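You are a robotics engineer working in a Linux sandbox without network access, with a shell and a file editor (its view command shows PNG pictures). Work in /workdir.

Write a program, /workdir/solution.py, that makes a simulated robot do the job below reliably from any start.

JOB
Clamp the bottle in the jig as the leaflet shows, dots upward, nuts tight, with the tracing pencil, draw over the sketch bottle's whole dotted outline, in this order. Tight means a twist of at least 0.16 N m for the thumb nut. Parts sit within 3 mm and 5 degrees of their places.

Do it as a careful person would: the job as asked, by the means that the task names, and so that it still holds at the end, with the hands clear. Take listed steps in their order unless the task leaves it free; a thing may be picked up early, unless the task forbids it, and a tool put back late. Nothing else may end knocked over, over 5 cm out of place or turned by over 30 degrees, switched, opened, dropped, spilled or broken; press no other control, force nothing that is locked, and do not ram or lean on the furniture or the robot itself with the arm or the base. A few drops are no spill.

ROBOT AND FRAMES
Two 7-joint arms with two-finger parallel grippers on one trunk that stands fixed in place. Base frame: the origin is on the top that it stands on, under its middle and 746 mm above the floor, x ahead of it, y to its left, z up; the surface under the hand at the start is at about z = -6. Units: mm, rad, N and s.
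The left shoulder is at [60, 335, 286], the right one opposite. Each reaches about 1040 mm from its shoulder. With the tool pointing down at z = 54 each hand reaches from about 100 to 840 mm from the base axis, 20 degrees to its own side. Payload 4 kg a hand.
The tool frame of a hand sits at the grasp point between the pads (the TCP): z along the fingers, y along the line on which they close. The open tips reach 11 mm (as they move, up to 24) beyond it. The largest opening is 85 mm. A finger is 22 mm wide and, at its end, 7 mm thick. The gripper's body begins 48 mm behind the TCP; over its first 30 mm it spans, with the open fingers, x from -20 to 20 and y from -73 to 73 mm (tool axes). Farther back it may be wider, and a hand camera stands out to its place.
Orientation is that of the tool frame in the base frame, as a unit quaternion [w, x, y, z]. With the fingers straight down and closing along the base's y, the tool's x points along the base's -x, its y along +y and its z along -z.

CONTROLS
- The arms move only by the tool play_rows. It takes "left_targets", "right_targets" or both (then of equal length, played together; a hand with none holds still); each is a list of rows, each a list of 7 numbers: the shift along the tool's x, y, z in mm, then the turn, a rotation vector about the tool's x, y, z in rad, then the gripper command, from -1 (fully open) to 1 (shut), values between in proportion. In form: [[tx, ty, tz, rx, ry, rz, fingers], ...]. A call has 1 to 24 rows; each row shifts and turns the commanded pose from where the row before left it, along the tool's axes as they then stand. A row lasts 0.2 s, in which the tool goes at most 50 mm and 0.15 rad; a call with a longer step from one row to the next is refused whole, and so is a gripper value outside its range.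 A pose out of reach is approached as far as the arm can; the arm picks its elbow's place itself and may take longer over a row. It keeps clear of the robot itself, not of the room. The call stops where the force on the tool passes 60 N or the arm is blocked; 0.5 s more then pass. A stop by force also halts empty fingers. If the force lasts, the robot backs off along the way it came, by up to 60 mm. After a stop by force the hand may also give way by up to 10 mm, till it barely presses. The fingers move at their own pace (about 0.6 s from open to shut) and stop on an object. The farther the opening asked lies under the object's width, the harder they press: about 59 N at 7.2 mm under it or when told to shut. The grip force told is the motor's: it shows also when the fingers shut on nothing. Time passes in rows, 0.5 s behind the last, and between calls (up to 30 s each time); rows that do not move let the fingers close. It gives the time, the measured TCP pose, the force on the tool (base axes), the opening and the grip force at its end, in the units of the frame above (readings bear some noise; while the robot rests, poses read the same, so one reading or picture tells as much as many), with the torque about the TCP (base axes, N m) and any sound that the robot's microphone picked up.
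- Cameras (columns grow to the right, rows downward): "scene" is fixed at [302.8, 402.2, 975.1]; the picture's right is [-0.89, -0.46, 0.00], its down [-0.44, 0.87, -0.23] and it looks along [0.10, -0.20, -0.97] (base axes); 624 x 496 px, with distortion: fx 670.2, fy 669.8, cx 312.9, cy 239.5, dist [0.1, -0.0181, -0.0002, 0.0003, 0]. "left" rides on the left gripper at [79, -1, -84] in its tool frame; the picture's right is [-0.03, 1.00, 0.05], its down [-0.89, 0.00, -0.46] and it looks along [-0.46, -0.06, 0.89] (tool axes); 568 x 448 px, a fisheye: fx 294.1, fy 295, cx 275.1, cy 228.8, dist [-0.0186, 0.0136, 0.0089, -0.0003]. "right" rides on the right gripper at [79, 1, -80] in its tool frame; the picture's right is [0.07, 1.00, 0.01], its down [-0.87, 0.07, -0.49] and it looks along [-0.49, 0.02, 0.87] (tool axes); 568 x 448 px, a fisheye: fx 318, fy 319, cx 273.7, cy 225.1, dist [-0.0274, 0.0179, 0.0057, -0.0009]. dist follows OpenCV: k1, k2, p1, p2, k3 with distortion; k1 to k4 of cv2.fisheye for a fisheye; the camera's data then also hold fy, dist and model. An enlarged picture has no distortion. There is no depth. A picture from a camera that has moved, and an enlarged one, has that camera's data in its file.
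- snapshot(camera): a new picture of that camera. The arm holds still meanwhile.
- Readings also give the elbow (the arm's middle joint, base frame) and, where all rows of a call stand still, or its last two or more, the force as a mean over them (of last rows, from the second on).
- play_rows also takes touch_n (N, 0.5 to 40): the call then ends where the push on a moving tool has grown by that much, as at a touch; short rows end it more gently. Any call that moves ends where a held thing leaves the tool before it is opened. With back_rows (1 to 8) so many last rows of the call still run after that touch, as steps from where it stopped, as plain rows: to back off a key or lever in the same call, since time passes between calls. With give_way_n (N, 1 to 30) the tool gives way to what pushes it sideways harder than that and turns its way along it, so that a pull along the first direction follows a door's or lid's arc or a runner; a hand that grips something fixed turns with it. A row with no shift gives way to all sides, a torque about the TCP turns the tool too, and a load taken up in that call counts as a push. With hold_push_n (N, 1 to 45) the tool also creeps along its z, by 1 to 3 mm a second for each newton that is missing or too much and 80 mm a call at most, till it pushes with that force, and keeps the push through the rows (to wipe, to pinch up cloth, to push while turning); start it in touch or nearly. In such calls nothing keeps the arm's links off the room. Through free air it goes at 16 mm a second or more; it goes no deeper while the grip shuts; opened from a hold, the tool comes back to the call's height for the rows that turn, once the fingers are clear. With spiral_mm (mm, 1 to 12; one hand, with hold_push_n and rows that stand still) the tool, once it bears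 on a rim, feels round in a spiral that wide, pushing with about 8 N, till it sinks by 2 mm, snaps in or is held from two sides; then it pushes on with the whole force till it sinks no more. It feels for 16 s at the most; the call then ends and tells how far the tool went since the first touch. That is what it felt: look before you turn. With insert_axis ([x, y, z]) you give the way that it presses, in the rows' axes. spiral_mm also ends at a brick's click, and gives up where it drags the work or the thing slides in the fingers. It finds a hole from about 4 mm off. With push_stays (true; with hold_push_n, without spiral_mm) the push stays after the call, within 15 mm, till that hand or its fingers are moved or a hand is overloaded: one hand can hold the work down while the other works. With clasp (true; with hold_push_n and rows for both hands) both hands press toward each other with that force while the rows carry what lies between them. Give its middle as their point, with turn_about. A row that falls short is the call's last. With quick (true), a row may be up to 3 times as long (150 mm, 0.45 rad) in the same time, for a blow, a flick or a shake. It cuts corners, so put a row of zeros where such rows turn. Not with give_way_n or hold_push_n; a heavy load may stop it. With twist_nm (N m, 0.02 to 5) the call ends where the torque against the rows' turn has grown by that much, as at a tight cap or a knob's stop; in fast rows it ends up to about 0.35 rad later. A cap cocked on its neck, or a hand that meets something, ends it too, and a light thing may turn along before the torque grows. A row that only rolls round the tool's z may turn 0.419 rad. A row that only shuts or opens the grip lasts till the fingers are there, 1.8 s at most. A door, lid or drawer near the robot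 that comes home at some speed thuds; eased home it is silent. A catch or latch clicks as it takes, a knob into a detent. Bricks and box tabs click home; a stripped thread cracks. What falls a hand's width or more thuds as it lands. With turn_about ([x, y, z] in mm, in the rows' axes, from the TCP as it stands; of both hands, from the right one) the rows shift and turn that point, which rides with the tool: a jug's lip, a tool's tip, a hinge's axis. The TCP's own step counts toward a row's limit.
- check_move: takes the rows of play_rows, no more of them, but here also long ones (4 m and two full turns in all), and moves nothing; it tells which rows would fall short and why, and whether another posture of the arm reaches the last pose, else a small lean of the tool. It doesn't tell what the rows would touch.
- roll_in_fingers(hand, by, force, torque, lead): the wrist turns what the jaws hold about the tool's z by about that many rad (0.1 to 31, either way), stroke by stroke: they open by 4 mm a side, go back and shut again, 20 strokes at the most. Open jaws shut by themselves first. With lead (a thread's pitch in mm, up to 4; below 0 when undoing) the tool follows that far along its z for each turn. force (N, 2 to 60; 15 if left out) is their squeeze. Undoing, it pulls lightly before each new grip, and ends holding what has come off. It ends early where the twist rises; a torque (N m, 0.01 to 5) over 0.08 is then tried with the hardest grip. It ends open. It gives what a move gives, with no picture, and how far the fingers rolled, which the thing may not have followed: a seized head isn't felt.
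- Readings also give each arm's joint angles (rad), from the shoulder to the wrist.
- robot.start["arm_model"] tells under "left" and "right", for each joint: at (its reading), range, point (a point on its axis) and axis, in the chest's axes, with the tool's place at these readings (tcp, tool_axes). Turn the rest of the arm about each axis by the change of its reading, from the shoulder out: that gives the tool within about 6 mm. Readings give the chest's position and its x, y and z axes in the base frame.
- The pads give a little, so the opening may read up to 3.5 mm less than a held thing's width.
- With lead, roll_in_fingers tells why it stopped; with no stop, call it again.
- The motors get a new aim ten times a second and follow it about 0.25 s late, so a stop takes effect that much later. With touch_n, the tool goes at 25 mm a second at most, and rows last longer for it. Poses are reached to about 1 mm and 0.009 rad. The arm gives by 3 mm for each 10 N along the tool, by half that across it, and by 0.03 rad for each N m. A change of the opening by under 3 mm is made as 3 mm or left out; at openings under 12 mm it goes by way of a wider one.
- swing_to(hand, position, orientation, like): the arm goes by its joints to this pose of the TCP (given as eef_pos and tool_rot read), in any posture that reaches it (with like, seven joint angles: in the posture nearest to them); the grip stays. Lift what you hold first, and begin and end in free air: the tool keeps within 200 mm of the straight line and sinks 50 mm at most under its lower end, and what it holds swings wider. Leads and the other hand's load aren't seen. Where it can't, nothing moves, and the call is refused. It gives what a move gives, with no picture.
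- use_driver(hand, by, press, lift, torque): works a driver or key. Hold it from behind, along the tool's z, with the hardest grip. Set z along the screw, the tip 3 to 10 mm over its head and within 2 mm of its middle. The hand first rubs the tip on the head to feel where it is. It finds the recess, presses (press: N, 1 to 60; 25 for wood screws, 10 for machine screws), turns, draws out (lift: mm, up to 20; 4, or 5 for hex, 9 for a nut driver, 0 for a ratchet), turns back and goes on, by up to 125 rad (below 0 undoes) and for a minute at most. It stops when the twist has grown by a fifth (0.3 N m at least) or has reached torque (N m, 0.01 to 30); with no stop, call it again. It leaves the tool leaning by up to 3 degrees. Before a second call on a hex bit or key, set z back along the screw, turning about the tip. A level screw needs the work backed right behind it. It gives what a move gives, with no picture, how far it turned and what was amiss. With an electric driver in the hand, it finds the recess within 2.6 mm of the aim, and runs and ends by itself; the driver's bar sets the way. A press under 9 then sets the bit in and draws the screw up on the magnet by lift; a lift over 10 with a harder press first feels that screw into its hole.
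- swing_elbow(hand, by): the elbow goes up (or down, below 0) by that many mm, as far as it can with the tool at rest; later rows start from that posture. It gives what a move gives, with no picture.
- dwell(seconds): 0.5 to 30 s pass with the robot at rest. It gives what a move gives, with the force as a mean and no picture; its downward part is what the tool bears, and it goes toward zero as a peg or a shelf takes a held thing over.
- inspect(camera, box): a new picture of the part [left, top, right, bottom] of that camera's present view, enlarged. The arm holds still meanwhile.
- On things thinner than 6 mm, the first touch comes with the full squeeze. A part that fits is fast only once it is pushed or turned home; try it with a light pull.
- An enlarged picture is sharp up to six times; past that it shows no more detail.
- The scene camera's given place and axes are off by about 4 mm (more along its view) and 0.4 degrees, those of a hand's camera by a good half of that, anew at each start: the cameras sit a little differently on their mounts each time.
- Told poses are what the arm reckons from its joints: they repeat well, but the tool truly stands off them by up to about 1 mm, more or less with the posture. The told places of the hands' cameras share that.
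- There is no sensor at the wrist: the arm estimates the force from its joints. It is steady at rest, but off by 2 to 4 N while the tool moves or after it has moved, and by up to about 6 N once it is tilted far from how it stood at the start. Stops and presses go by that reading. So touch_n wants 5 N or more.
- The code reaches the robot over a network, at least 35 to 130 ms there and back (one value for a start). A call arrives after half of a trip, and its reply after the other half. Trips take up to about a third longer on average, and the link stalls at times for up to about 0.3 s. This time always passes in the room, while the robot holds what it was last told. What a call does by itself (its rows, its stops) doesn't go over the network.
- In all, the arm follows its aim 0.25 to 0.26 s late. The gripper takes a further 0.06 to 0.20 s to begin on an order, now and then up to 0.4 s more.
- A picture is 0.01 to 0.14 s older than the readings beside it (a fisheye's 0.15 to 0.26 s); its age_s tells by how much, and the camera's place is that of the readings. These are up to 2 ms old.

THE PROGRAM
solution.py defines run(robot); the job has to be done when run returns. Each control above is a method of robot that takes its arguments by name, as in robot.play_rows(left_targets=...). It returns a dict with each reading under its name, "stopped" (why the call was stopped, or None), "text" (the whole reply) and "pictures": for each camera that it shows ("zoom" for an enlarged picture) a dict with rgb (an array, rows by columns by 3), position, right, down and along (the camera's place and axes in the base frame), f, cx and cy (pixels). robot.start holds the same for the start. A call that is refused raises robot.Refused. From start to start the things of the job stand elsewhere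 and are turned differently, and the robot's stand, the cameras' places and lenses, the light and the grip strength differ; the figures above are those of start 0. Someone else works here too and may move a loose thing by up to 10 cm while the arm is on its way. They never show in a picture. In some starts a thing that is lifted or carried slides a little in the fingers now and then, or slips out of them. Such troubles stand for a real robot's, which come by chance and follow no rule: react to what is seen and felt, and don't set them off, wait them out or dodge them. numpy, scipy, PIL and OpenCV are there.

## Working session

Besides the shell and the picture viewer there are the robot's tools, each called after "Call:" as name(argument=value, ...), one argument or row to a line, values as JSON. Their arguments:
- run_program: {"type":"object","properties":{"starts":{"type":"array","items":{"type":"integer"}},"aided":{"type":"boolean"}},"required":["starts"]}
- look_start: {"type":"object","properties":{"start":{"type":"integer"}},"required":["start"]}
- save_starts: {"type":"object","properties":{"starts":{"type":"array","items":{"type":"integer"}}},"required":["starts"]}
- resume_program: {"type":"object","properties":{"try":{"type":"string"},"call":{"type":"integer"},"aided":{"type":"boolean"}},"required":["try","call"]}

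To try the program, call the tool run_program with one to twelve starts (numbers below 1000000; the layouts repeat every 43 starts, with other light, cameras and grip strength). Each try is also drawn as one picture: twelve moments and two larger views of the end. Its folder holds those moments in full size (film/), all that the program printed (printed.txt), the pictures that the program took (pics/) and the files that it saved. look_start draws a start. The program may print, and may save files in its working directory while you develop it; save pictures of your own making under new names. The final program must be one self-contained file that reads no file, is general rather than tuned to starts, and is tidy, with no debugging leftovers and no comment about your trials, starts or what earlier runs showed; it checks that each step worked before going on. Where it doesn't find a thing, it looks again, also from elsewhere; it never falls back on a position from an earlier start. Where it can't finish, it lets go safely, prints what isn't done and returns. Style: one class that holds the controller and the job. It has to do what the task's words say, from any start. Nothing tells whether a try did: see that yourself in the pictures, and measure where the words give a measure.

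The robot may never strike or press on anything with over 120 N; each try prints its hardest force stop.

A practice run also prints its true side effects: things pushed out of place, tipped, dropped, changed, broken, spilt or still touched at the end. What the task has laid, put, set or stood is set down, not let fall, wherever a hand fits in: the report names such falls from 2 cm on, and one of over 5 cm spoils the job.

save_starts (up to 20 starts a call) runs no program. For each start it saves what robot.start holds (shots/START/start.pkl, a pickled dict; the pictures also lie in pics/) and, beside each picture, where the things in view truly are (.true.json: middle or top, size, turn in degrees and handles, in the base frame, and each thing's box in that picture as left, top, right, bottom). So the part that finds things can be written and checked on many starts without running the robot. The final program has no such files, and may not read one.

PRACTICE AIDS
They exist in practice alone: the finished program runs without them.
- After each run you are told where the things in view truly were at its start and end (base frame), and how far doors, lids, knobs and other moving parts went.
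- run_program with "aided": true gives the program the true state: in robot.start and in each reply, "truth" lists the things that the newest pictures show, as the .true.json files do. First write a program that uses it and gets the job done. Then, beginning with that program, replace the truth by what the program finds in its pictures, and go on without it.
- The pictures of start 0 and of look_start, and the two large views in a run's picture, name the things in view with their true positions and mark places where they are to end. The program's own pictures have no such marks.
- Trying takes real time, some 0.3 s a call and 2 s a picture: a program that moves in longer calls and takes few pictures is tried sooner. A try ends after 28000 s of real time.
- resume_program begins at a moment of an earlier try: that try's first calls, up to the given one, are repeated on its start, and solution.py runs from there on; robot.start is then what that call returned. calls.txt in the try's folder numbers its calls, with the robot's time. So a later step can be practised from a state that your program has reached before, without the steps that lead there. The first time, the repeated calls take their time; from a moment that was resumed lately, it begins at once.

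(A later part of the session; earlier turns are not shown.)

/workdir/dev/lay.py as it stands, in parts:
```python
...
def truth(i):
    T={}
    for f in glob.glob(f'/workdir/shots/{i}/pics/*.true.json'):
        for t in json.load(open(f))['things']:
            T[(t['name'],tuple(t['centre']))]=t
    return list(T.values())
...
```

View /tmp/lay.png

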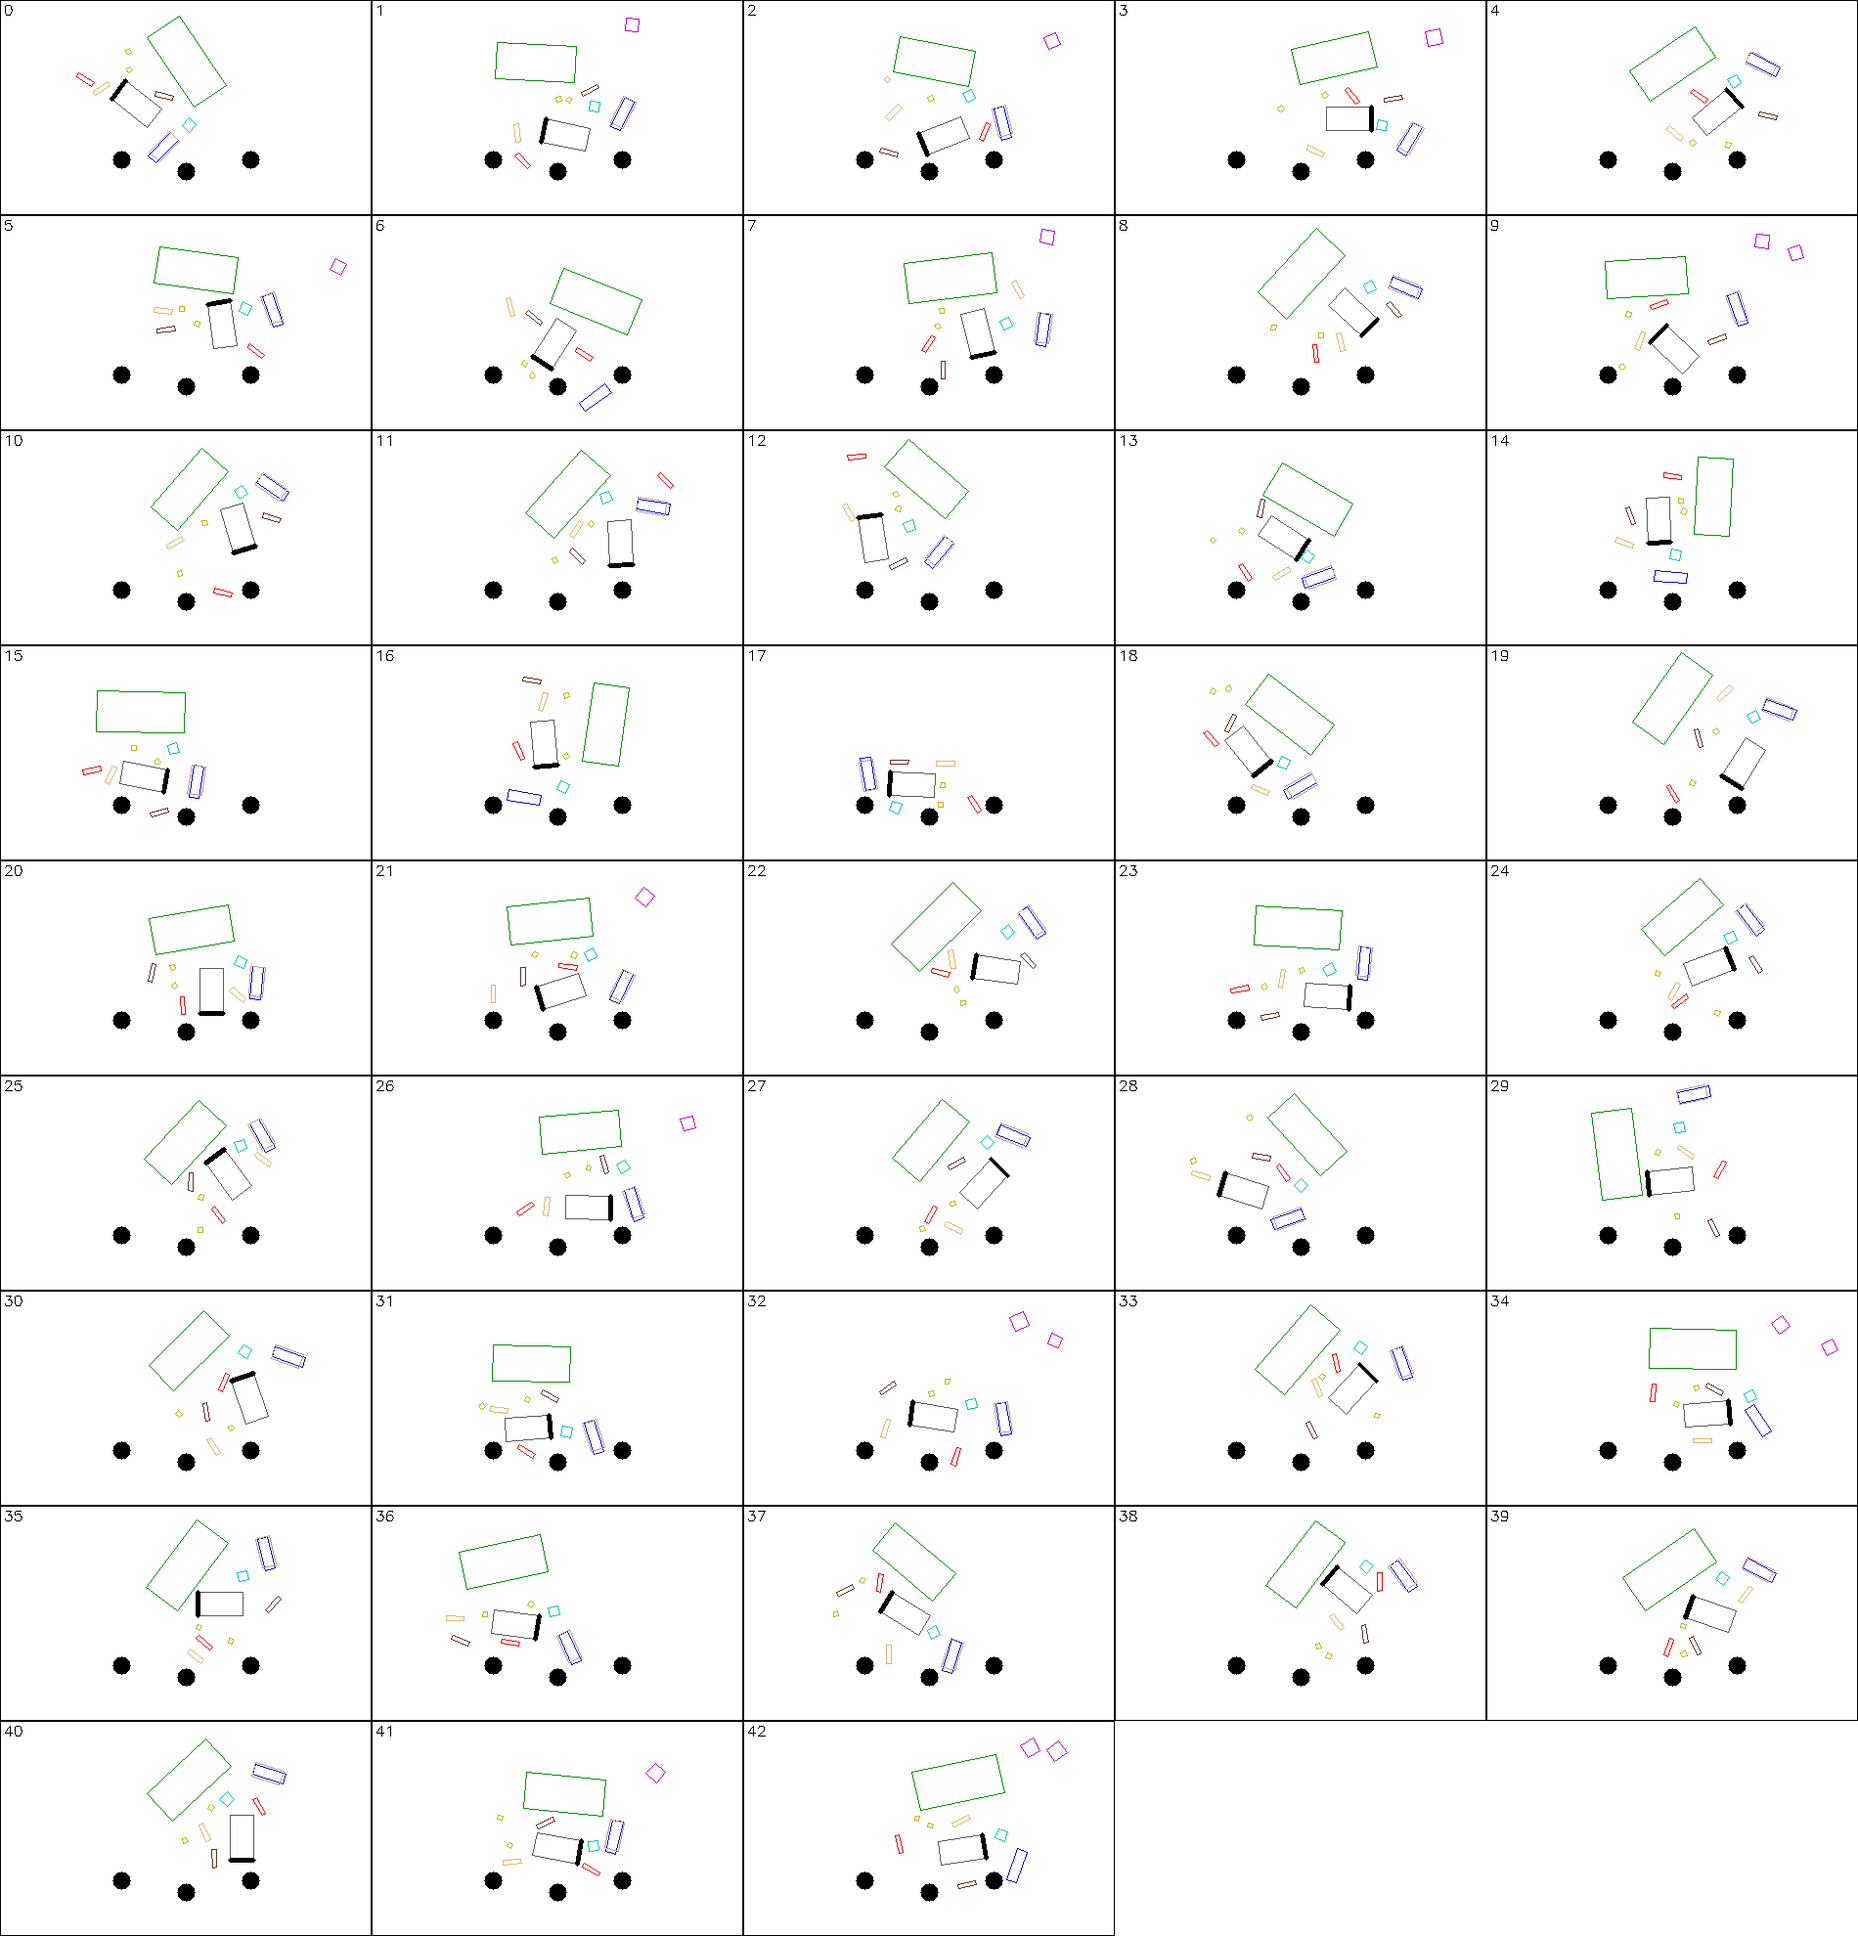

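```bash
cd /workdir; cat > dev/base0.py <<'E'
import numpy as np, cv2, pickle, time, os
from scipy.spatial.transform import Rotation as Rot
def down(yaw):
    c,s=np.cos(yaw),np.sin(yaw)
    return np.array([[c,s,0],[s,-c,0],[0,0,-1.]])   # tool x along yaw
class B:
    def __init__(s,robot):
        s.r=robot; s.last=robot.start; s.grip={'left':-1,'right':-1}; s.n=0
        s.cmd={h:s.pose(h) for h in('left','right')}
        s.T={}
        s.upd(robot.start)
    def upd(s,r):
        for t in r.get('truth',[]) if not isinstance(r.get('truth'),dict) else r['truth']['things']:
            s.T.setdefault(t['name'],[]).append(t)
        if 'left_eef_pos' in r: s.last=r
        return r
    def pose(s,h):
        q=s.last[h+'_tool_rot']
        return np.array(s.last[h+'_eef_pos']),Rot.from_quat([q[1],q[2],q[3],q[0]]).as_matrix()
    def rows(s,h,p,R,step=45,rs=.14):
        p0,R0=s.pose(h)
        rv=Rot.from_matrix(R0.T@R).as_rotvec()
        n=int(max(1,np.ceil(np.linalg.norm(p-p0)/step),np.ceil(np.linalg.norm(rv)/rs)))
        out=[];Rc=R0
        for i in range(n):
            out.append([*(Rc.T@(p-p0)/n),*(rv/n),s.grip[h]]);Rc=Rc@Rot.from_rotvec(rv/n).as_matrix()
        return [[float(x) for x in r] for r in out]
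    def move(s,h,p,R=None,step=45,**kw):
        p=np.array(p,float)
        if R is None:R=s.pose(h)[1]
        rows=s.rows(h,p,R,step)
        for i in range(0,len(rows),24):
            r=s.upd(s.r.play_rows(**{h+'_targets':rows[i:i+24]},**kw))
            if r['stopped']: print('STOP',r['stopped']);break
        return r
    def swing(s,h,p,R,**kw):
        q=Rot.from_matrix(R).as_quat()
        return s.upd(s.r.swing_to(hand=h,position=[float(x) for x in p],orientation=[float(q[3]),*map(float,q[:3])],**kw))
E
cp dev/base0.py solution.py; cat >> solution.py <<'E'
def run(robot):
    b=B(robot)
    print(os.getcwd(), os.cpu_count())
    print(type(robot.start['truth']), str(robot.start['truth'])[:300])
    t=time.time()
    r=b.move('left',[250,330,400]); print(r['text'], r.keys(), r['pictures'].keys(),time.time()-t)
    t=time.time()
    r=robot.snapshot(camera='scene');print(r['text'],r.keys(),time.time()-t)
    t=time.time()
    # leaflet with left cam
    R=down(np.pi)@Rot.from_rotvec([0,-.5,0]).as_matrix()
    r=b.move('left',[330,110,280],R); print(r['text'])
    r=robot.snapshot(camera='left')
    t=time.time()
    r=robot.inspect(camera='left',box=[100,60,460,340]);print(r['text'],{k:(v if k!='rgb' else v.shape) for k,v in r['pictures']['zoom'].items()},time.time()-t)
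    for bx in([130,80,290,200],[270,80,430,200],[130,180,290,300],[270,180,430,300]):
        r=robot.inspect(camera='left',box=bx)
    print({k:(v if k!='rgb' else v.shape) for k,v in r['pictures']['zoom'].items()})
    r=robot.check_move(left_targets=[[0,0,-900,0,0,0,-1],[0,0,900,0,0,0,-1]]);print(r)
    for bx in([230,215,390,330],[130,210,200,300],[140,305,210,375],[350,120,430,220],[280,150,340,190],[430,160,530,275]):
        r=robot.inspect(camera='scene',box=bx)
        print({k:(v if k!='rgb' else v.shape) for k,v in r['pictures']['zoom'].items()})
E
```

```text
(no output)
```

Call:
run_program(
  starts=[1],
  aided=true,
)

```text
start 1: the program ran to its end; ended at 6 s after 16 calls; force stops 0; side effects: none; picture: runs/004_start1/film.png
truly, at the start (base frame, mm): jig base middle [183.0, -44.0, 42.0], turned 78.0 degrees; belly chock middle [195.0, 206.0, 7.0], turned -83.0 degrees; neck chock middle [414.0, -167.0, 12.0], turned 27.0 degrees; sketch bottle middle [291.0, -334.0, 31.0], turned -116.0 degrees; clamp bar middle [52.0, 176.0, 4.0], turned -47.0 degrees; thumb nut middle [363.0, -59.0, -1.0], turned 143.0 degrees; thumb nut middle [369.0, -7.0, -1.0], turned -79.0 degrees; tracing pencil middle [330.0, -190.0, 60.0], turned -140.0 degrees; sketching leaflet middle [554.0, 110.0, 120.0], turned -93.0 degrees; pencil block middle [330.0, -190.0, 15.0], turned -94.0 degrees; bottle rest middle [299.0, -338.0, 9.0], turned 154.0 degrees; art brush middle [698.0, -574.0, 117.0], turned 22.0 degrees; art brush middle [708.0, -582.0, 119.0], turned 25.0 degrees; acrylic tub middle [748.0, -382.0, 27.0], turned -95.0 degrees; art brush middle [708.0, -600.0, 119.0], turned -22.0 degrees; art brush middle [700.0, -609.0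, 119.0], turned -55.0 degrees
truly, at the end (base frame, mm): jig base middle [183.0, -44.0, 42.0], turned 78.0 degrees; belly chock middle [195.0, 206.0, 7.0], turned -83.0 degrees; neck chock middle [414.0, -167.0, 12.0], turned 27.0 degrees; sketch bottle middle [291.0, -334.0, 31.0], turned -116.0 degrees; clamp bar middle [52.0, 176.0, 4.0], turned -47.0 degrees; thumb nut middle [363.0, -59.0, -1.0], turned 143.0 degrees; thumb nut middle [369.0, -7.0, -1.0], turned -79.0 degrees; tracing pencil middle [330.0, -190.0, 60.0], turned -140.0 degrees; sketching leaflet middle [554.0, 110.0, 120.0], turned -93.0 degrees; pencil block middle [330.0, -190.0, 15.0], turned -94.0 degrees; bottle rest middle [299.0, -338.0, 9.0], turned 154.0 degrees; art brush middle [698.0, -574.0, 117.0], turned 22.0 degrees; art brush middle [708.0, -582.0, 119.0], turned 25.0 degrees; acrylic tub middle [748.0, -382.0, 27.0], turned -95.0 degrees; art brush middle [708.0, -600.0, 119.0], turned -22.0 degrees; art brush middle [700.0, -609.0, 119.0], turned -55.0 degrees
[330.0, -190.0, 15.0], 'size': [50.0, 50.0, 46.0], 'yaw': -94.0, 'tilt': 0, 'foot_top_z': [-8.0, 38.0]}, {'name': 'bottle rest', 'centre': [299.0, -338.0, 9.0], 'size': [150.0, 72.0, 34.0], 'yaw': 154.0, 'tilt': 0, 'foot_top_z': [-8.0, 26.0]}, {'name': 'art brush', 'centre': [698.0, -574.0, 117.0], 'size': [226.0, 9.0, 10.0], 'yaw': 22.0, 'tilt': 95, 'foot_top_z': [5.0, 230.0]}, {'name': 'art brush', 'centre': [708.0, -582.0, 119.0], 'size': [226.0, 9.0, 10.0], 'yaw': 25.0, 'tilt': 90, 'foot_top_z': [6.0, 232.0]}, {'name': 'acrylic tub', 'centre': [748.0, -382.0, 27.0], 'size': [67.0, 67.0, 70.0], 'yaw': -95.0, 'tilt': 0, 'foot_top_z': [-8.0, 62.0]}, {'name': 'art brush', 'centre': [708.0, -600.0, 119.0], 'size': [226.0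, 9.0, 10.0], 'yaw': -22.0, 'tilt': 87, 'foot_top_z': [6.0, 232.0]}, {'name': 'art brush', 'centre': [700.0, -609.0, 119.0], 'size': [226.0, 9.0, 10.0], 'yaw': -55.0, 'tilt': 84, 'foot_top_z': [6.0, 232.0]}], 'pictures': {}}
{'position': array([  -7.6,  -78.3, 1046.8]), 'right': array([ 0.0624, -0.9981,  0.    ]), 'down': array([-0.97  , -0.0606, -0.2353]), 'along': array([ 0.2348,  0.0147, -0.9719]), 'f': 2397.9, 'cx': 353.3, 'cy': 111.3, 'age_s': 0.036, 'rgb': (497, 624, 3)}
{'position': array([  -7.6,  -78.3, 1046.8]), 'right': array([ 0.0624, -0.9981,  0.    ]), 'down': array([-0.97  , -0.0606, -0.2353]), 'along': array([ 0.2348,  0.0147, -0.9719]), 'f': 3410.1, 'cx': 1169.8, 'cy': 151.0, 'age_s': 0.014, 'rgb': (497, 624, 3)}
{'position': array([  -7.6,  -78.3, 1046.8]), 'right': array([ 0.0624, -0.9981,  0.    ]), 'down': array([-0.97  , -0.0606, -0.2353]), 'along': array([ 0.2348,  0.0147, -0.9719]), 'f': 4390.8, 'cx': 1344.0, 'cy': -478.0, 'age_s': 0.024, 'rgb': (497, 624, 3)}
{'position': array([  -7.6,  -78.3, 1046.8]), 'right': array([ 0.0624, -0.9981,  0.    ]), 'down': array([-0.97  , -0.0606, -0.2353]), 'along': array([ 0.2348,  0.0147, -0.9719]), 'f': 3061.3, 'cx': -33.1, 'cy': 582.6, 'age_s': 0.044, 'rgb': (497, 624, 3)}
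{'position': array([  -7.6,  -78.3, 1046.8]), 'right': array([ 0.0624, -0.9981,  0.    ]), 'down': array([-0.97  , -0.0606, -0.2353]), 'along': array([ 0.2348,  0.0147, -0.9719]), 'f': 6385.7, 'cx': 423.0, 'cy': 947.0, 'age_s': 0.021, 'rgb': (497, 624, 3)}
{'position': array([  -7.6,  -78.3, 1046.8]), 'right': array([ 0.0624, -0.9981,  0.    ]), 'down': array([-0.97  , -0.0606, -0.2353]), 'along': array([ 0.2348,  0.0147, -0.9719]), 'f': 2663.5, 'cx': -374.6, 'cy': 333.9, 'age_s': 0.032, 'rgb': (497, 624, 3)}
```

```bash
cd /workdir/runs/004_start1; ls . pics film; cat calls.txt | cut -c1-150; cut -c1-420 printed.txt | grep -v '^right_\|^chest' | head -60
```

```text
.:
calls.txt
film
film.png
pics
printed.txt
solution.py

film:
00_0s.png
01_0s.png
02_0s.png
03_2s.png
04_2s.png
05_2s.png
06_2s.png
07_2s.png
08_2s.png
09_6s.png
10_6s.png
11_6s.png

pics:
000_left.json
000_left.png
000_right.json
000_right.png
000_scene.json
000_scene.png
002_scene.json
002_scene.png
004_left.json
004_left.png
005_zoom.json
005_zoom.png
006_zoom.json
006_zoom.png
007_zoom.json
007_zoom.png
008_zoom.json
008_zoom.png
009_zoom.json
009_zoom.png
011_zoom.json
011_zoom.png
012_zoom.json
012_zoom.png
013_zoom.json
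013_zoom.png
014_zoom.json
014_zoom.png
015_zoom.json
015_zoom.png
016_zoom.json
016_zoom.png
1 2.2 s play_rows
2 2.3 s snapshot
3 4.4 s play_rows
4 4.5 s snapshot
5 4.7 s inspect
6 4.8 s inspect
7 4.9 s inspect
8 5.0 s inspect
9 5.1 s inspect
10 5.2 s check_move
11 5.3 s inspect
12 5.5 s inspect
13 5.6 s inspect
14 5.7 s inspect
15 5.8 s inspect
16 5.9 s inspect
/workdir/runs/004_start1 2
<class 'list'> [{'name': 'jig base', 'centre': [183.0, -44.0, 42.0], 'size': [230.0, 120.0, 100.0], 'yaw': 78.0, 'tilt': 0, 'foot_top_z': [-8.0, 92.0]}, {'name': 'belly chock', 'centre': [195.0, 206.0, 7.0], 'size': [24.0, 92.0, 30.0], 'yaw': -83.0, 'tilt': 0, 'foot_top_z': [-8.0, 22.0]}, {'name': 'neck chock', 'c
time: 2.2
left_eef_pos: [249.4, 330.6, 400.2]
left_tool_rot: [0.0, -0.001, 1.0, -0.001]
left_wrist_force: [-0.3, -1.5, -2.1]
left_torque: [0.3, -0.05, 0.11]
left_opening: 85.2
left_finger_force: 0.1
left_joint angles: [0.213, -0.309, 0.14, 1.805, 0.04, 1.642, 3.063]
left_elbow: [-63.0, 362.0, 687.0]
left joints allow a turn about the tool's z of: [0.0, -6.283]
taken dict_keys(['stopped', 'text', 'taken', 'truth', 'pictures']) 0.8552994728088379
time: 4.4
left_eef_pos: [329.8, 109.1, 279.4]
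left_tool_rot: [0.245, 0.0, 0.969, 0.002]
left_wrist_force: [-1.7, -4.3, -2.3]
left_torque: [0.39, -0.14, 0.57]
left_opening: 85.2
left_finger_force: 0.0
left_joint angles: [0.206, -0.042, -0.808, 2.112, 0.524, 0.859, 1.815]
left_elbow: [40.2, 342.0, 706.0]
left joints allow a turn about the tool's z of: [1.222, -6.283]
1.19 times; it has an f, cx and cy of its own {'position': array([227.7, 112.2, 315.6]), 'right': array([0.0185, 0.9998, 0.0051]), 'down': array([ 0.6342, -0.0156,  0.773 ]), 'along': array([ 0.773 , -0.0111, -0.6343]), 'f': 363.5, 'cx': 308.2, 'cy': 313.0, 'age_s': 0.229, 'rgb': (568, 568, 3)} 1.126863956451416
{'position': array([227.7, 112.5, 315.5]), 'right': array([0.0184, 0.9998, 0.0047]), 'down': array([ 0.6343, -0.0152,  0.773 ]), 'along': array([ 0.7729, -0.0113, -0.6345]), 'f': 969.7, 'cx': 70.0, 'cy': 193.4, 'age_s': 0.233, 'rgb': (568, 568, 3)}
{'stopped': None, 'text': 'left hand would fall short: row 1, 2 (row 1: joint 6 at its end (1 is at the shoulder); short by 510.0 mm and 0.0 rad; another posture of the arm reaches the last pose)', 'left hand would fall short': 'row 1, 2 (row 1: joint 6 at its end (1 is at the shoulder); short by 510.0 mm and 0.0 rad; another posture of the arm reaches the last pose)', 'truth': [{'name': 'jig base', 'centre': [183.0,
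{'position': array([  -7.6,  -78.3, 1046.8]), 'right': array([ 0.0624, -0.9981,  0.    ]), 'down': array([-0.97  , -0.0606, -0.2353]), 'along': array([ 0.2348,  0.0147, -0.9719]), 'f': 2397.9, 'cx': 353.3, 'cy': 111.3, 'age_s': 0.036, 'rgb': (497, 624, 3)}
{'position': array([  -7.6,  -78.3, 1046.8]), 'right': array([ 0.0624, -0.9981,  0.    ]), 'down': array([-0.97  , -0.0606, -0.2353]), 'along': array([ 0.2348,  0.0147, -0.9719]), 'f': 3410.1, 'cx': 1169.8, 'cy': 151.0, 'age_s': 0.014, 'rgb': (497, 624, 3)}
{'position': array([  -7.6,  -78.3, 1046.8]), 'right': array([ 0.0624, -0.9981,  0.    ]), 'down': array([-0.97  , -0.0606, -0.2353]), 'along': array([ 0.2348,  0.0147, -0.9719]), 'f': 4390.8, 'cx': 1344.0, 'cy': -478.0, 'age_s': 0.024, 'rgb': (497, 624, 3)}
{'position': array([  -7.6,  -78.3, 1046.8]), 'right': array([ 0.0624, -0.9981,  0.    ]), 'down': array([-0.97  , -0.0606, -0.2353]), 'along': array([ 0.2348,  0.0147, -0.9719]), 'f': 3061.3, 'cx': -33.1, 'cy': 582.6, 'age_s': 0.044, 'rgb': (497, 624, 3)}
{'position': array([  -7.6,  -78.3, 1046.8]), 'right': array([ 0.0624, -0.9981,  0.    ]), 'down': array([-0.97  , -0.0606, -0.2353]), 'along': array([ 0.2348,  0.0147, -0.9719]), 'f': 6385.7, 'cx': 423.0, 'cy': 947.0, 'age_s': 0.021, 'rgb': (497, 624, 3)}
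{'position': array([  -7.6,  -78.3, 1046.8]), 'right': array([ 0.0624, -0.9981,  0.    ]), 'down': array([-0.97  , -0.0606, -0.2353]), 'along': array([ 0.2348,  0.0147, -0.9719]), 'f': 2663.5, 'cx': -374.6, 'cy': 333.9, 'age_s': 0.032, 'rgb': (497, 624, 3)}
```

```bash
cd /workdir; cat > dev/mont.py <<'E'
import sys
from PIL import Image,ImageDraw
# usage: mont.py cols width files...
c=int(sys.argv[1]);w=int(sys.argv[2]);fs=sys.argv[3:]
ims=[Image.open(f).convert('RGB') for f in fs]
ims=[i.resize((w,int(i.height*w/i.width)),Image.LANCZOS) if i.width>=i.height else i.resize((int(i.width*w/i.height),w),Image.LANCZOS) for i in ims]
h=max(i.height for i in ims)
M=Image.new('RGB',(w*c,h*((len(ims)+c-1)//c)))
d=ImageDraw.Draw(M)
for k,i in enumerate(ims):
    M.paste(i,(w*(k%c),h*(k//c)));d.text((w*(k%c)+3,h*(k//c)+2),fs[k].split('/')[-1][:-4],fill=(255,255,0))
M.save('/tmp/m.png')
E
cd runs/004_start1/pics; python3 /workdir/dev/mont.py 3 560 004_left.png 005_zoom.png 008_zoom.png 009_zoom.png 011_zoom.png 012_zoom.png 014_zoom.png 015_zoom.png 016_zoom.png
```

```text
(no output)
```

View /tmp/m.png

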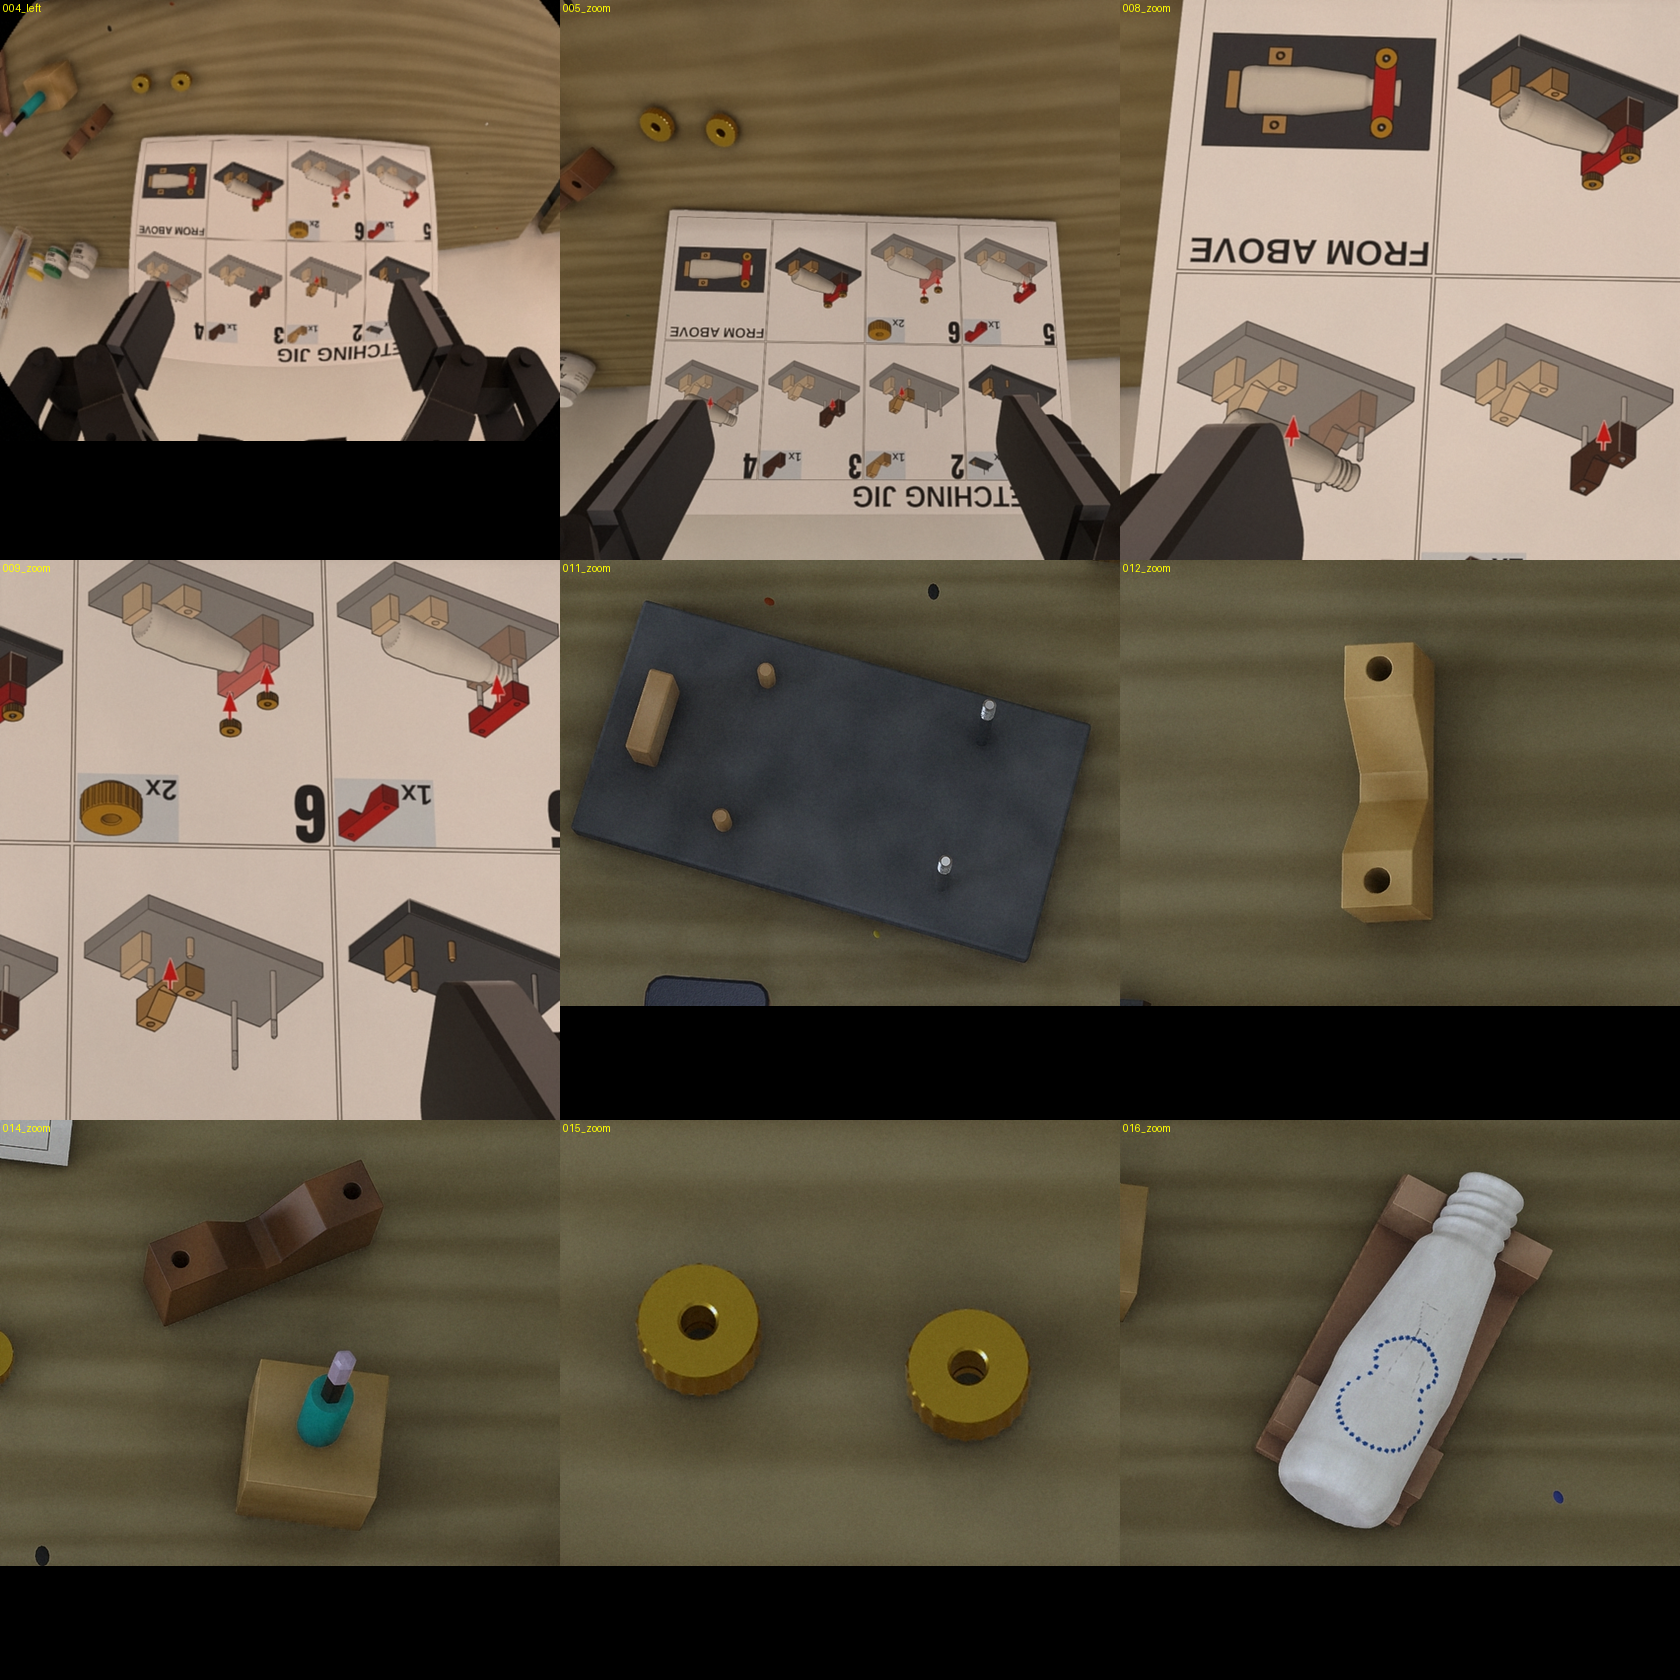

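Call:
save_starts(
  starts=[43,44,87,130,49,92,60,75],
)

```text
shots/43: start.pkl, pics/000_scene.true.json, pics/000_right.true.json, pics/000_left.true.json
shots/44: start.pkl, pics/000_scene.true.json, pics/000_right.true.json, pics/000_left.true.json
shots/87: start.pkl, pics/000_scene.true.json, pics/000_right.true.json, pics/000_left.true.json
shots/130: start.pkl, pics/000_scene.true.json, pics/000_right.true.json, pics/000_left.true.json
shots/49: start.pkl, pics/000_scene.true.json, pics/000_right.true.json, pics/000_left.true.json
shots/92: start.pkl, pics/000_scene.true.json, pics/000_right.true.json, pics/000_left.true.json
shots/60: start.pkl, pics/000_scene.true.json, pics/000_right.true.json, pics/000_left.true.json
shots/75: start.pkl, pics/000_scene.true.json, pics/000_right.true.json, pics/000_left.true.json
```

```bash
cd /workdir
cat > /tmp/a.py <<'E'
import sys;sys.path.insert(0,'/workdir/dev')
from lay import *
for i in (1,44,87,130,6,49,92,17,60,32,75):
    s=pickle.load(open(f'shots/{i}/start.pkl','rb'))
    print(i,s['left_eef_pos'],s['pictures']['scene']['position'],[(p['rgb'].shape[:2],p['f'],p.get('model')) for p in s['pictures'].values()])
    print('   ',' '.join(f"{t['name'].split()[0][:5]}{t['name'].split()[-1][:2]}{[int(x) for x in t['centre']]}{int(t['yaw'])}/{int(max(t['size']))}".replace(' ','') for t in sorted(truth(i),key=lambda t:t['name']) if 'brush' not in t['name'] and 'tub' not in t['name']))
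E
python3 /tmp/a.py
```

```text
1 [365.3, 90.0, 341.1] [  -7.6  -78.3 1046.8] [((496, 624), 613.5, 'radial'), ((448, 568), 294.0, 'fisheye'), ((448, 568), 304.2, 'fisheye')]
    bellych[195,206,7]-83/92 bottlre[299,-338,9]154/150 clampba[52,176,4]-47/92 jigba[183,-44,42]78/230 neckch[414,-167,12]27/92 pencibl[330,-190,15]-94/50 sketcbo[291,-334,31]-116/165 sketcle[554,110,120]-93/405 thumbnu[363,-59,-1]143/24 thumbnu[369,-7,-1]-79/24 tracipe[330,-190,60]-140/113
44 [542.3, 40.4, 328.6] [-231.2  -11.7 1309.9] [((496, 624), 663.6, 'radial'), ((448, 568), 311.1, 'fisheye'), ((448, 568), 320.1, 'fisheye')]
    bellych[195,206,7]-83/92 bottlre[299,-338,9]154/150 clampba[52,176,4]-47/92 jigba[183,-44,42]78/230 neckch[414,-167,12]27/92 pencibl[330,-190,15]-94/50 sketcbo[291,-334,31]-116/165 sketcle[554,110,120]-93/405 thumbnu[363,-59,-1]143/24 thumbnu[369,-7,-1]-79/24 tracipe[330,-190,60]-140/113
87 [540.1, 56.6, 292.1] [ -85.  -113.1  993.7] [((496, 624), 517.6, 'radial'), ((448, 568), 288.9, 'fisheye'), ((448, 568), 296.2, 'fisheye')]
    bellych[195,206,7]-83/92 bottlre[299,-338,9]154/150 clampba[52,176,4]-47/92 jigba[183,-44,42]78/230 neckch[414,-167,12]27/92 pencibl[330,-190,15]-94/50 sketcbo[291,-334,31]-116/165 sketcle[554,110,120]-93/405 thumbnu[363,-59,-1]143/24 thumbnu[369,-7,-1]-79/24 tracipe[330,-190,60]-140/113
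130 [445.1, 114.1, 287.3] [ -63.2 1032.8  646.5] [((496, 624), 690.5, 'radial'), ((448, 568), 290.7, 'fisheye'), ((448, 568), 306.0, 'fisheye')]
    bellych[195,206,7]-83/92 bottlre[299,-338,9]154/150 clampba[52,176,4]-47/92 jigba[183,-44,42]78/230 neckch[414,-167,12]27/92 pencibl[330,-190,15]-94/50 sketcbo[291,-334,31]-116/165 sketcle[554,110,120]-93/405 thumbnu[363,-59,-1]143/24 thumbnu[369,-7,-1]-79/24 tracipe[330,-190,60]-140/113
6 [445.6, 112.7, 265.6] [-391.4 -286.2  803.8] [((496, 624), 486.4, 'radial'), ((448, 568), 302.9, 'fisheye'), ((448, 568), 301.4, 'fisheye')]
    bellych[404,240,14]-75/92 clampba[162,-136,11]-34/92 jigba[217,13,49]147/230 neckch[350,118,19]-39/92 sketcbo[-58,-193,38]-144/165 sketcle[433,-196,134]-112/427 thumbnu[114,167,6]-38/24 thumbnu[55,128,6]36/24 tracipe[31,-122,67]-145/113
49 [432.8, 156.2, 311.9] [-57.2 273.  988.6] [((496, 624), 469.7, 'radial'), ((448, 568), 316.1, 'fisheye'), ((448, 568), 297.0, 'fisheye')]
    bellych[404,240,14]-75/92 clampba[162,-136,11]-34/92 jigba[217,13,49]147/230 neckch[350,118,19]-39/92 sketcbo[-58,-193,38]-144/165 sketcle[433,-196,134]-112/427 thumbnu[114,167,6]-38/24 thumbnu[55,128,6]36/24 tracipe[31,-122,67]-145/113
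92 [442.0, 125.9, 255.6] [ -33.3   64.4 1026.4] [((496, 624), 406.4, 'radial'), ((448, 568), 293.5, 'fisheye'), ((448, 568), 290.3, 'fisheye')]
    bellych[404,240,14]-75/92 clampba[162,-136,11]-34/92 jigba[217,13,49]147/230 neckch[350,118,19]-39/92 sketcbo[-58,-193,38]-144/165 sketcle[433,-196,134]-112/427 thumbnu[114,167,6]-38/24 thumbnu[55,128,6]36/24 tracipe[31,-122,67]-145/113
17 [459.9, 425.9, 281.4] [ 420.2  174.3 1038.2] [((496, 624), 532.0, 'radial'), ((448, 568), 302.6, 'fisheye'), ((448, 568), 300.8, 'fisheye')]
    bellych[271,-85,8]0/92 bottlre[210,309,10]10/150 clampba[64,-232,5]-59/92 jigba[162,84,43]87/230 neckch[277,151,13]-1/92 pencibl[47,171,16]69/50 sketcbo[219,311,32]100/165 thumbnu[160,-71,0]-7/24 thumbnu[61,-60,0]-176/24 tracipe[47,171,61]-151/113
60 [467.8, 489.7, 268.7] [ 407.2  180.  1070.7] [((496, 624), 530.0, 'radial'), ((448, 568), 295.2, 'fisheye'), ((448, 568), 301.2, 'fisheye')]
    bellych[271,-85,8]0/92 bottlre[210,309,10]10/150 clampba[64,-232,5]-59/92 jigba[162,84,43]87/230 neckch[277,151,13]-1/92 pencibl[47,171,16]69/50 sketcbo[219,311,32]100/165 thumbnu[160,-71,0]-7/24 thumbnu[61,-60,0]-176/24 tracipe[47,171,61]-151/113
32 [368.9, 74.6, 334.4] [  27.8  -17.8 1022.7] [((496, 624), 635.5, 'radial'), ((448, 568), 302.5, 'fisheye'), ((448, 568), 312.7, 'fisheye')]
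    bellych[170,222,11]-108/92 bottlre[228,-380,13]-171/150 clampba[26,-138,8]-107/92 jigba[228,-23,46]81/230 neckch[376,211,16]-145/92 pencibl[295,-218,19]-77/50 sketcbo[218,-381,35]-81/165 thumbnu[411,-93,3]-2/24 thumbnu[347,-11,3]-79/24 tracipe[295,-218,64]-144/113
75 [538.7, 70.4, 323.9] [  58.   -67.1 1001.6] [((496, 624), 507.3, 'radial'), ((448, 568), 299.1, 'fisheye'), ((448, 568), 294.6, 'fisheye')]
    bellych[170,222,11]-108/92 bottlre[228,-380,13]-171/150 clampba[26,-138,8]-107/92 jigba[228,-23,46]81/230 neckch[376,211,16]-145/92 pencibl[295,-218,19]-77/50 sketcbo[218,-381,35]-81/165 sketcle[563,-71,130]-85/424 thumbnu[411,-93,3]-2/24 thumbnu[347,-11,3]-79/24 tracipe[295,-218,64]-144/113
```

```bash
cd /workdir; cat >> dev/base0.py <<'E'
    def shut(s,h,width):
        s.grip[h]=float(np.clip(1-2*width/85,-1,1))
        return s.upd(s.r.play_rows(**{h+'_targets':[[0,0,0,0,0,0,s.grip[h]]]*2}))
    def mount(s,h):
        p=s.r.start['pictures'][h];q=s.r.start[h+'_tool_rot']
        R=Rot.from_quat([q[1],q[2],q[3],q[0]]).as_matrix()
        return R.T@(p['position']-np.array(s.r.start[h+'_eef_pos'])),R.T@np.c_[p['right'],p['down'],p['along']]
    def zoom(s,h,P,rad):
        c=dict(s.r.start['pictures'][h])
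        if h!='scene':
            p,R=s.pose(h);t,M=s.mount(h);A=R@M
            c.update(position=p+R@t,right=A[:,0],down=A[:,1],along=A[:,2])
        P=np.array(P,float)
        u=project(c,P[None])[0];r=rad*c['f']/np.linalg.norm(P-c['position'])
        H,W=c['rgb'].shape[:2]
        b=[max(0,u[0]-r),max(0,u[1]-r),min(W,u[0]+r),min(H,u[1]+r)]
        return s.r.inspect(camera=h,box=[int(x) for x in b])['pictures']['zoom']
    def aim(s,h,P,dist,az,el):
        """camera looks at P travelling along azimuth az, from elevation el; camera above the hand"""
        d=np.array([np.cos(az)*np.cos(el),np.sin(az)*np.cos(el),-np.sin(el)])
        y=np.array([np.sin(az),-np.cos(az),0]);R=np.c_[np.cross(y,d),y,d]
        return np.array(P)-d*dist-R@s.mount(h)[0],R
def project(c,P):
    X=(P-c['position'])@np.c_[c['right'],c['down'],c['along']]
    m=c.get('model')
    if m=='fisheye':
        r=np.hypot(X[:,0],X[:,1])+1e-9;t=np.arctan2(r,X[:,2]);k=c['dist'];t2=t*t
        x=X[:,:2]*(t*(1+t2*(k[0]+t2*(k[1]+t2*(k[2]+t2*k[3]))))/r)[:,None]
    else:
        x=X[:,:2]/X[:,2:]
        if m:
            k=c['dist'];r2=(x*x).sum(1,keepdims=True);x=x*(1+r2*(k[0]+r2*(k[1]+r2*k[4])))
    return x*[c['f'],c.get('fy',c['f'])]+[c['cx'],c['cy']]
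E
cp dev/base0.py solution.py; cat >> solution.py <<'E'
def run(robot):
    b=B(robot);T={k:v[0] for k,v in b.T.items()};z0=-6
    L=open('log.txt','w')
    def log(*a):print(*a,file=L,flush=True)
    def st(h,tag):
        r=b.last;log(tag,r['time'],r['stopped'],r[h+'_eef_pos'],r[h+'_tool_rot'],r[h+'_opening'],r[h+'_finger_force'],r[h+'_wrist_force'],r[h+'_joint angles'])
    b.move('right',[300,-150,380])
    S=np.array([330,230,330.])
    def view(P,dist,el,rad):
        p,R=b.aim('right',P,dist,np.pi/2,el)
        b.swing('right',p,R);b.upd(robot.dwell(seconds=1));st('right','view');st('left','held')
        for r in rad:b.zoom('right',P,r)
    b.swing('left',S,down(0));view(S+[0,0,80],330,0,[150])
    b.swing('left',S,down(np.pi/2));b.zoom('right',S+[0,0,80],150);st('left','open')
    for w in(45,24,0):
        b.shut('left',w);b.zoom('right',S+[0,0,40],85);st('left','w%d'%w)
    for name,zt,yaw in(('belly chock',30,34),('clamp bar',28,-33),('neck chock',35,-15),('thumb nut',26,0),('tracing pencil',88,90)):
        c=T[name]['centre'];R=down(np.radians(yaw+90))
        b.shut('left',45)
        b.swing('left',[c[0],c[1],200],R)
        b.move('left',[c[0],c[1],z0+zt+20],R);b.move('left',[c[0],c[1],z0+zt],R,step=10);st('left','down')
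        b.shut('left',0);st('left',name)
        b.move('left',[c[0],c[1],230],R)
        b.swing('left',S,down(0))
        dz={'tracing pencil':-25}.get(name,-15)
        view(S+[0,0,dz],200,0,[25 if 'nut' in name else 60])
        view(S+[0,0,dz],200,-.7,[25 if 'nut' in name else 60])
        b.swing('left',[c[0],c[1],230],R)
        b.move('left',[c[0],c[1],z0+zt+40],R);b.move('left',[c[0],c[1],z0+zt],R,step=5,touch_n=10);st('left','back')
        b.shut('left',45);b.move('left',[c[0],c[1],200],R)
    b.swing('right',[250,-250,330],down(0))
    a=np.radians(52);J=np.array([343,252,z0]);ex=np.array([np.cos(a),np.sin(a),0]);ey=np.array([-ex[1],ex[0],0])
    for az,el,d in((a-np.pi/2,.5,260),(a-np.pi,.5,300),(a-np.pi/2,1.5,260)):
        p,R=b.aim('left',J+[0,0,70],d,az,el)
        try:b.swing('left',p+[0,0,60],R)
        except robot.Refused as e:log(e);continue
        b.move('left',p,R);b.upd(robot.dwell(seconds=1));st('left','jig')
        b.zoom('left',J+[0,0,40],130);b.zoom('left',J-80*ex+35*ey+[0,0,80],28);b.zoom('left',J+50*ex+35*ey+[0,0,25],28)
        b.move('left',p+[0,0,60],R)
    b.swing('left',[400,400,330],down(0))
    c=T['sketch bottle']['centre'];R=down(np.radians(-44))
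    b.swing('right',[c[0],c[1],200],R);b.move('right',[c[0],c[1],38],R,step=20);b.shut('right',0);st('right','bottle')
    b.move('right',[c[0],c[1],200],R)
    S=np.array([300,-100,330.]);b.swing('right',S,down(0))
    for el in(0,-.7):
        p,R=b.aim('left',S,260,-np.pi/2,el);b.swing('left',p,R);b.upd(robot.dwell(seconds=1));b.zoom('left',S,95);st('right','held')
E
```

```text
(no output)
```

Call:
run_program(
  starts=[0],
  aided=true,
)

```text
start 0: the program crashed; ended at 48 s after 24 calls; force stops 0; side effects: none; picture: runs/006_start0/film.png
truly, at the start (base frame, mm): jig base middle [343.0, 252.0, 44.0], turned 52.0 degrees; belly chock middle [421.0, 430.0, 9.0], turned 34.0 degrees; neck chock middle [383.0, 109.0, 14.0], turned -15.0 degrees; sketch bottle middle [118.0, 115.0, 33.0], turned -134.0 degrees; clamp bar middle [466.0, 514.0, 6.0], turned -33.0 degrees; thumb nut middle [518.0, 288.0, 1.0], turned -144.0 degrees; thumb nut middle [612.0, 292.0, 1.0], turned 29.0 degrees; tracing pencil middle [235.0, -17.0, 62.0], turned -27.0 degrees; sketching leaflet middle [561.0, -5.0, 130.0], turned -146.0 degrees; pencil block middle [235.0, -17.0, 17.0], turned -134.0 degrees; bottle rest middle [124.0, 108.0, 11.0], turned 136.0 degrees
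truly, at the end (base frame, mm): jig base middle [343.0, 252.0, 44.0], turned 52.0 degrees; belly chock middle [365.0, 468.0, 9.0], turned 52.0 degrees; neck chock middle [383.0, 109.0, 14.0], turned -15.0 degrees; sketch bottle middle [118.0, 115.0, 33.0], turned -134.0 degrees; clamp bar middle [466.0, 514.0, 6.0], turned -33.0 degrees; thumb nut middle [518.0, 288.0, 1.0], turned -144.0 degrees; thumb nut middle [612.0, 292.0, 1.0], turned 29.0 degrees; tracing pencil middle [235.0, -17.0, 62.0], turned -27.0 degrees; pencil block middle [235.0, -17.0, 17.0], turned -134.0 degrees; sketching leaflet middle [561.0, -5.0, 130.0], turned -146.0 degrees; bottle rest middle [124.0, 108.0, 11.0], turned 136.0 degrees
Traceback (most recent call last):
  File "solution.py", line 98, in run
    view(S+[0,0,dz],200,-.7,[25 if 'nut' in name else 60])
    ~~~~^^^^^^^^^^^^^^^^^^^^^^^^^^^^^^^^^^^^^^^^^^^^^^^^^^
  File "solution.py", line 82, in view
    b.swing('right',p,R);b.upd(robot.dwell(seconds=1));st('right','view');st('left','held')
    ~~~~~~~^^^^^^^^^^^^^
  File "solution.py", line 38, in swing
    return s.upd(s.r.swing_to(hand=h,position=[float(x) for x in p],orientation=[float(q[3]),*map(float,q[:3])],**kw))
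                 ~~~~~~~~~~~~^^^^^^^^^^^^^^^^^^^^^^^^^^^^^^^^^^^^^^^^^^^^^^^^^^^^^^^^^^^^^^^^^^^^^^^^^^^^^^^^^^^^^^^^
Refused: it found no way there; nothing moved
```

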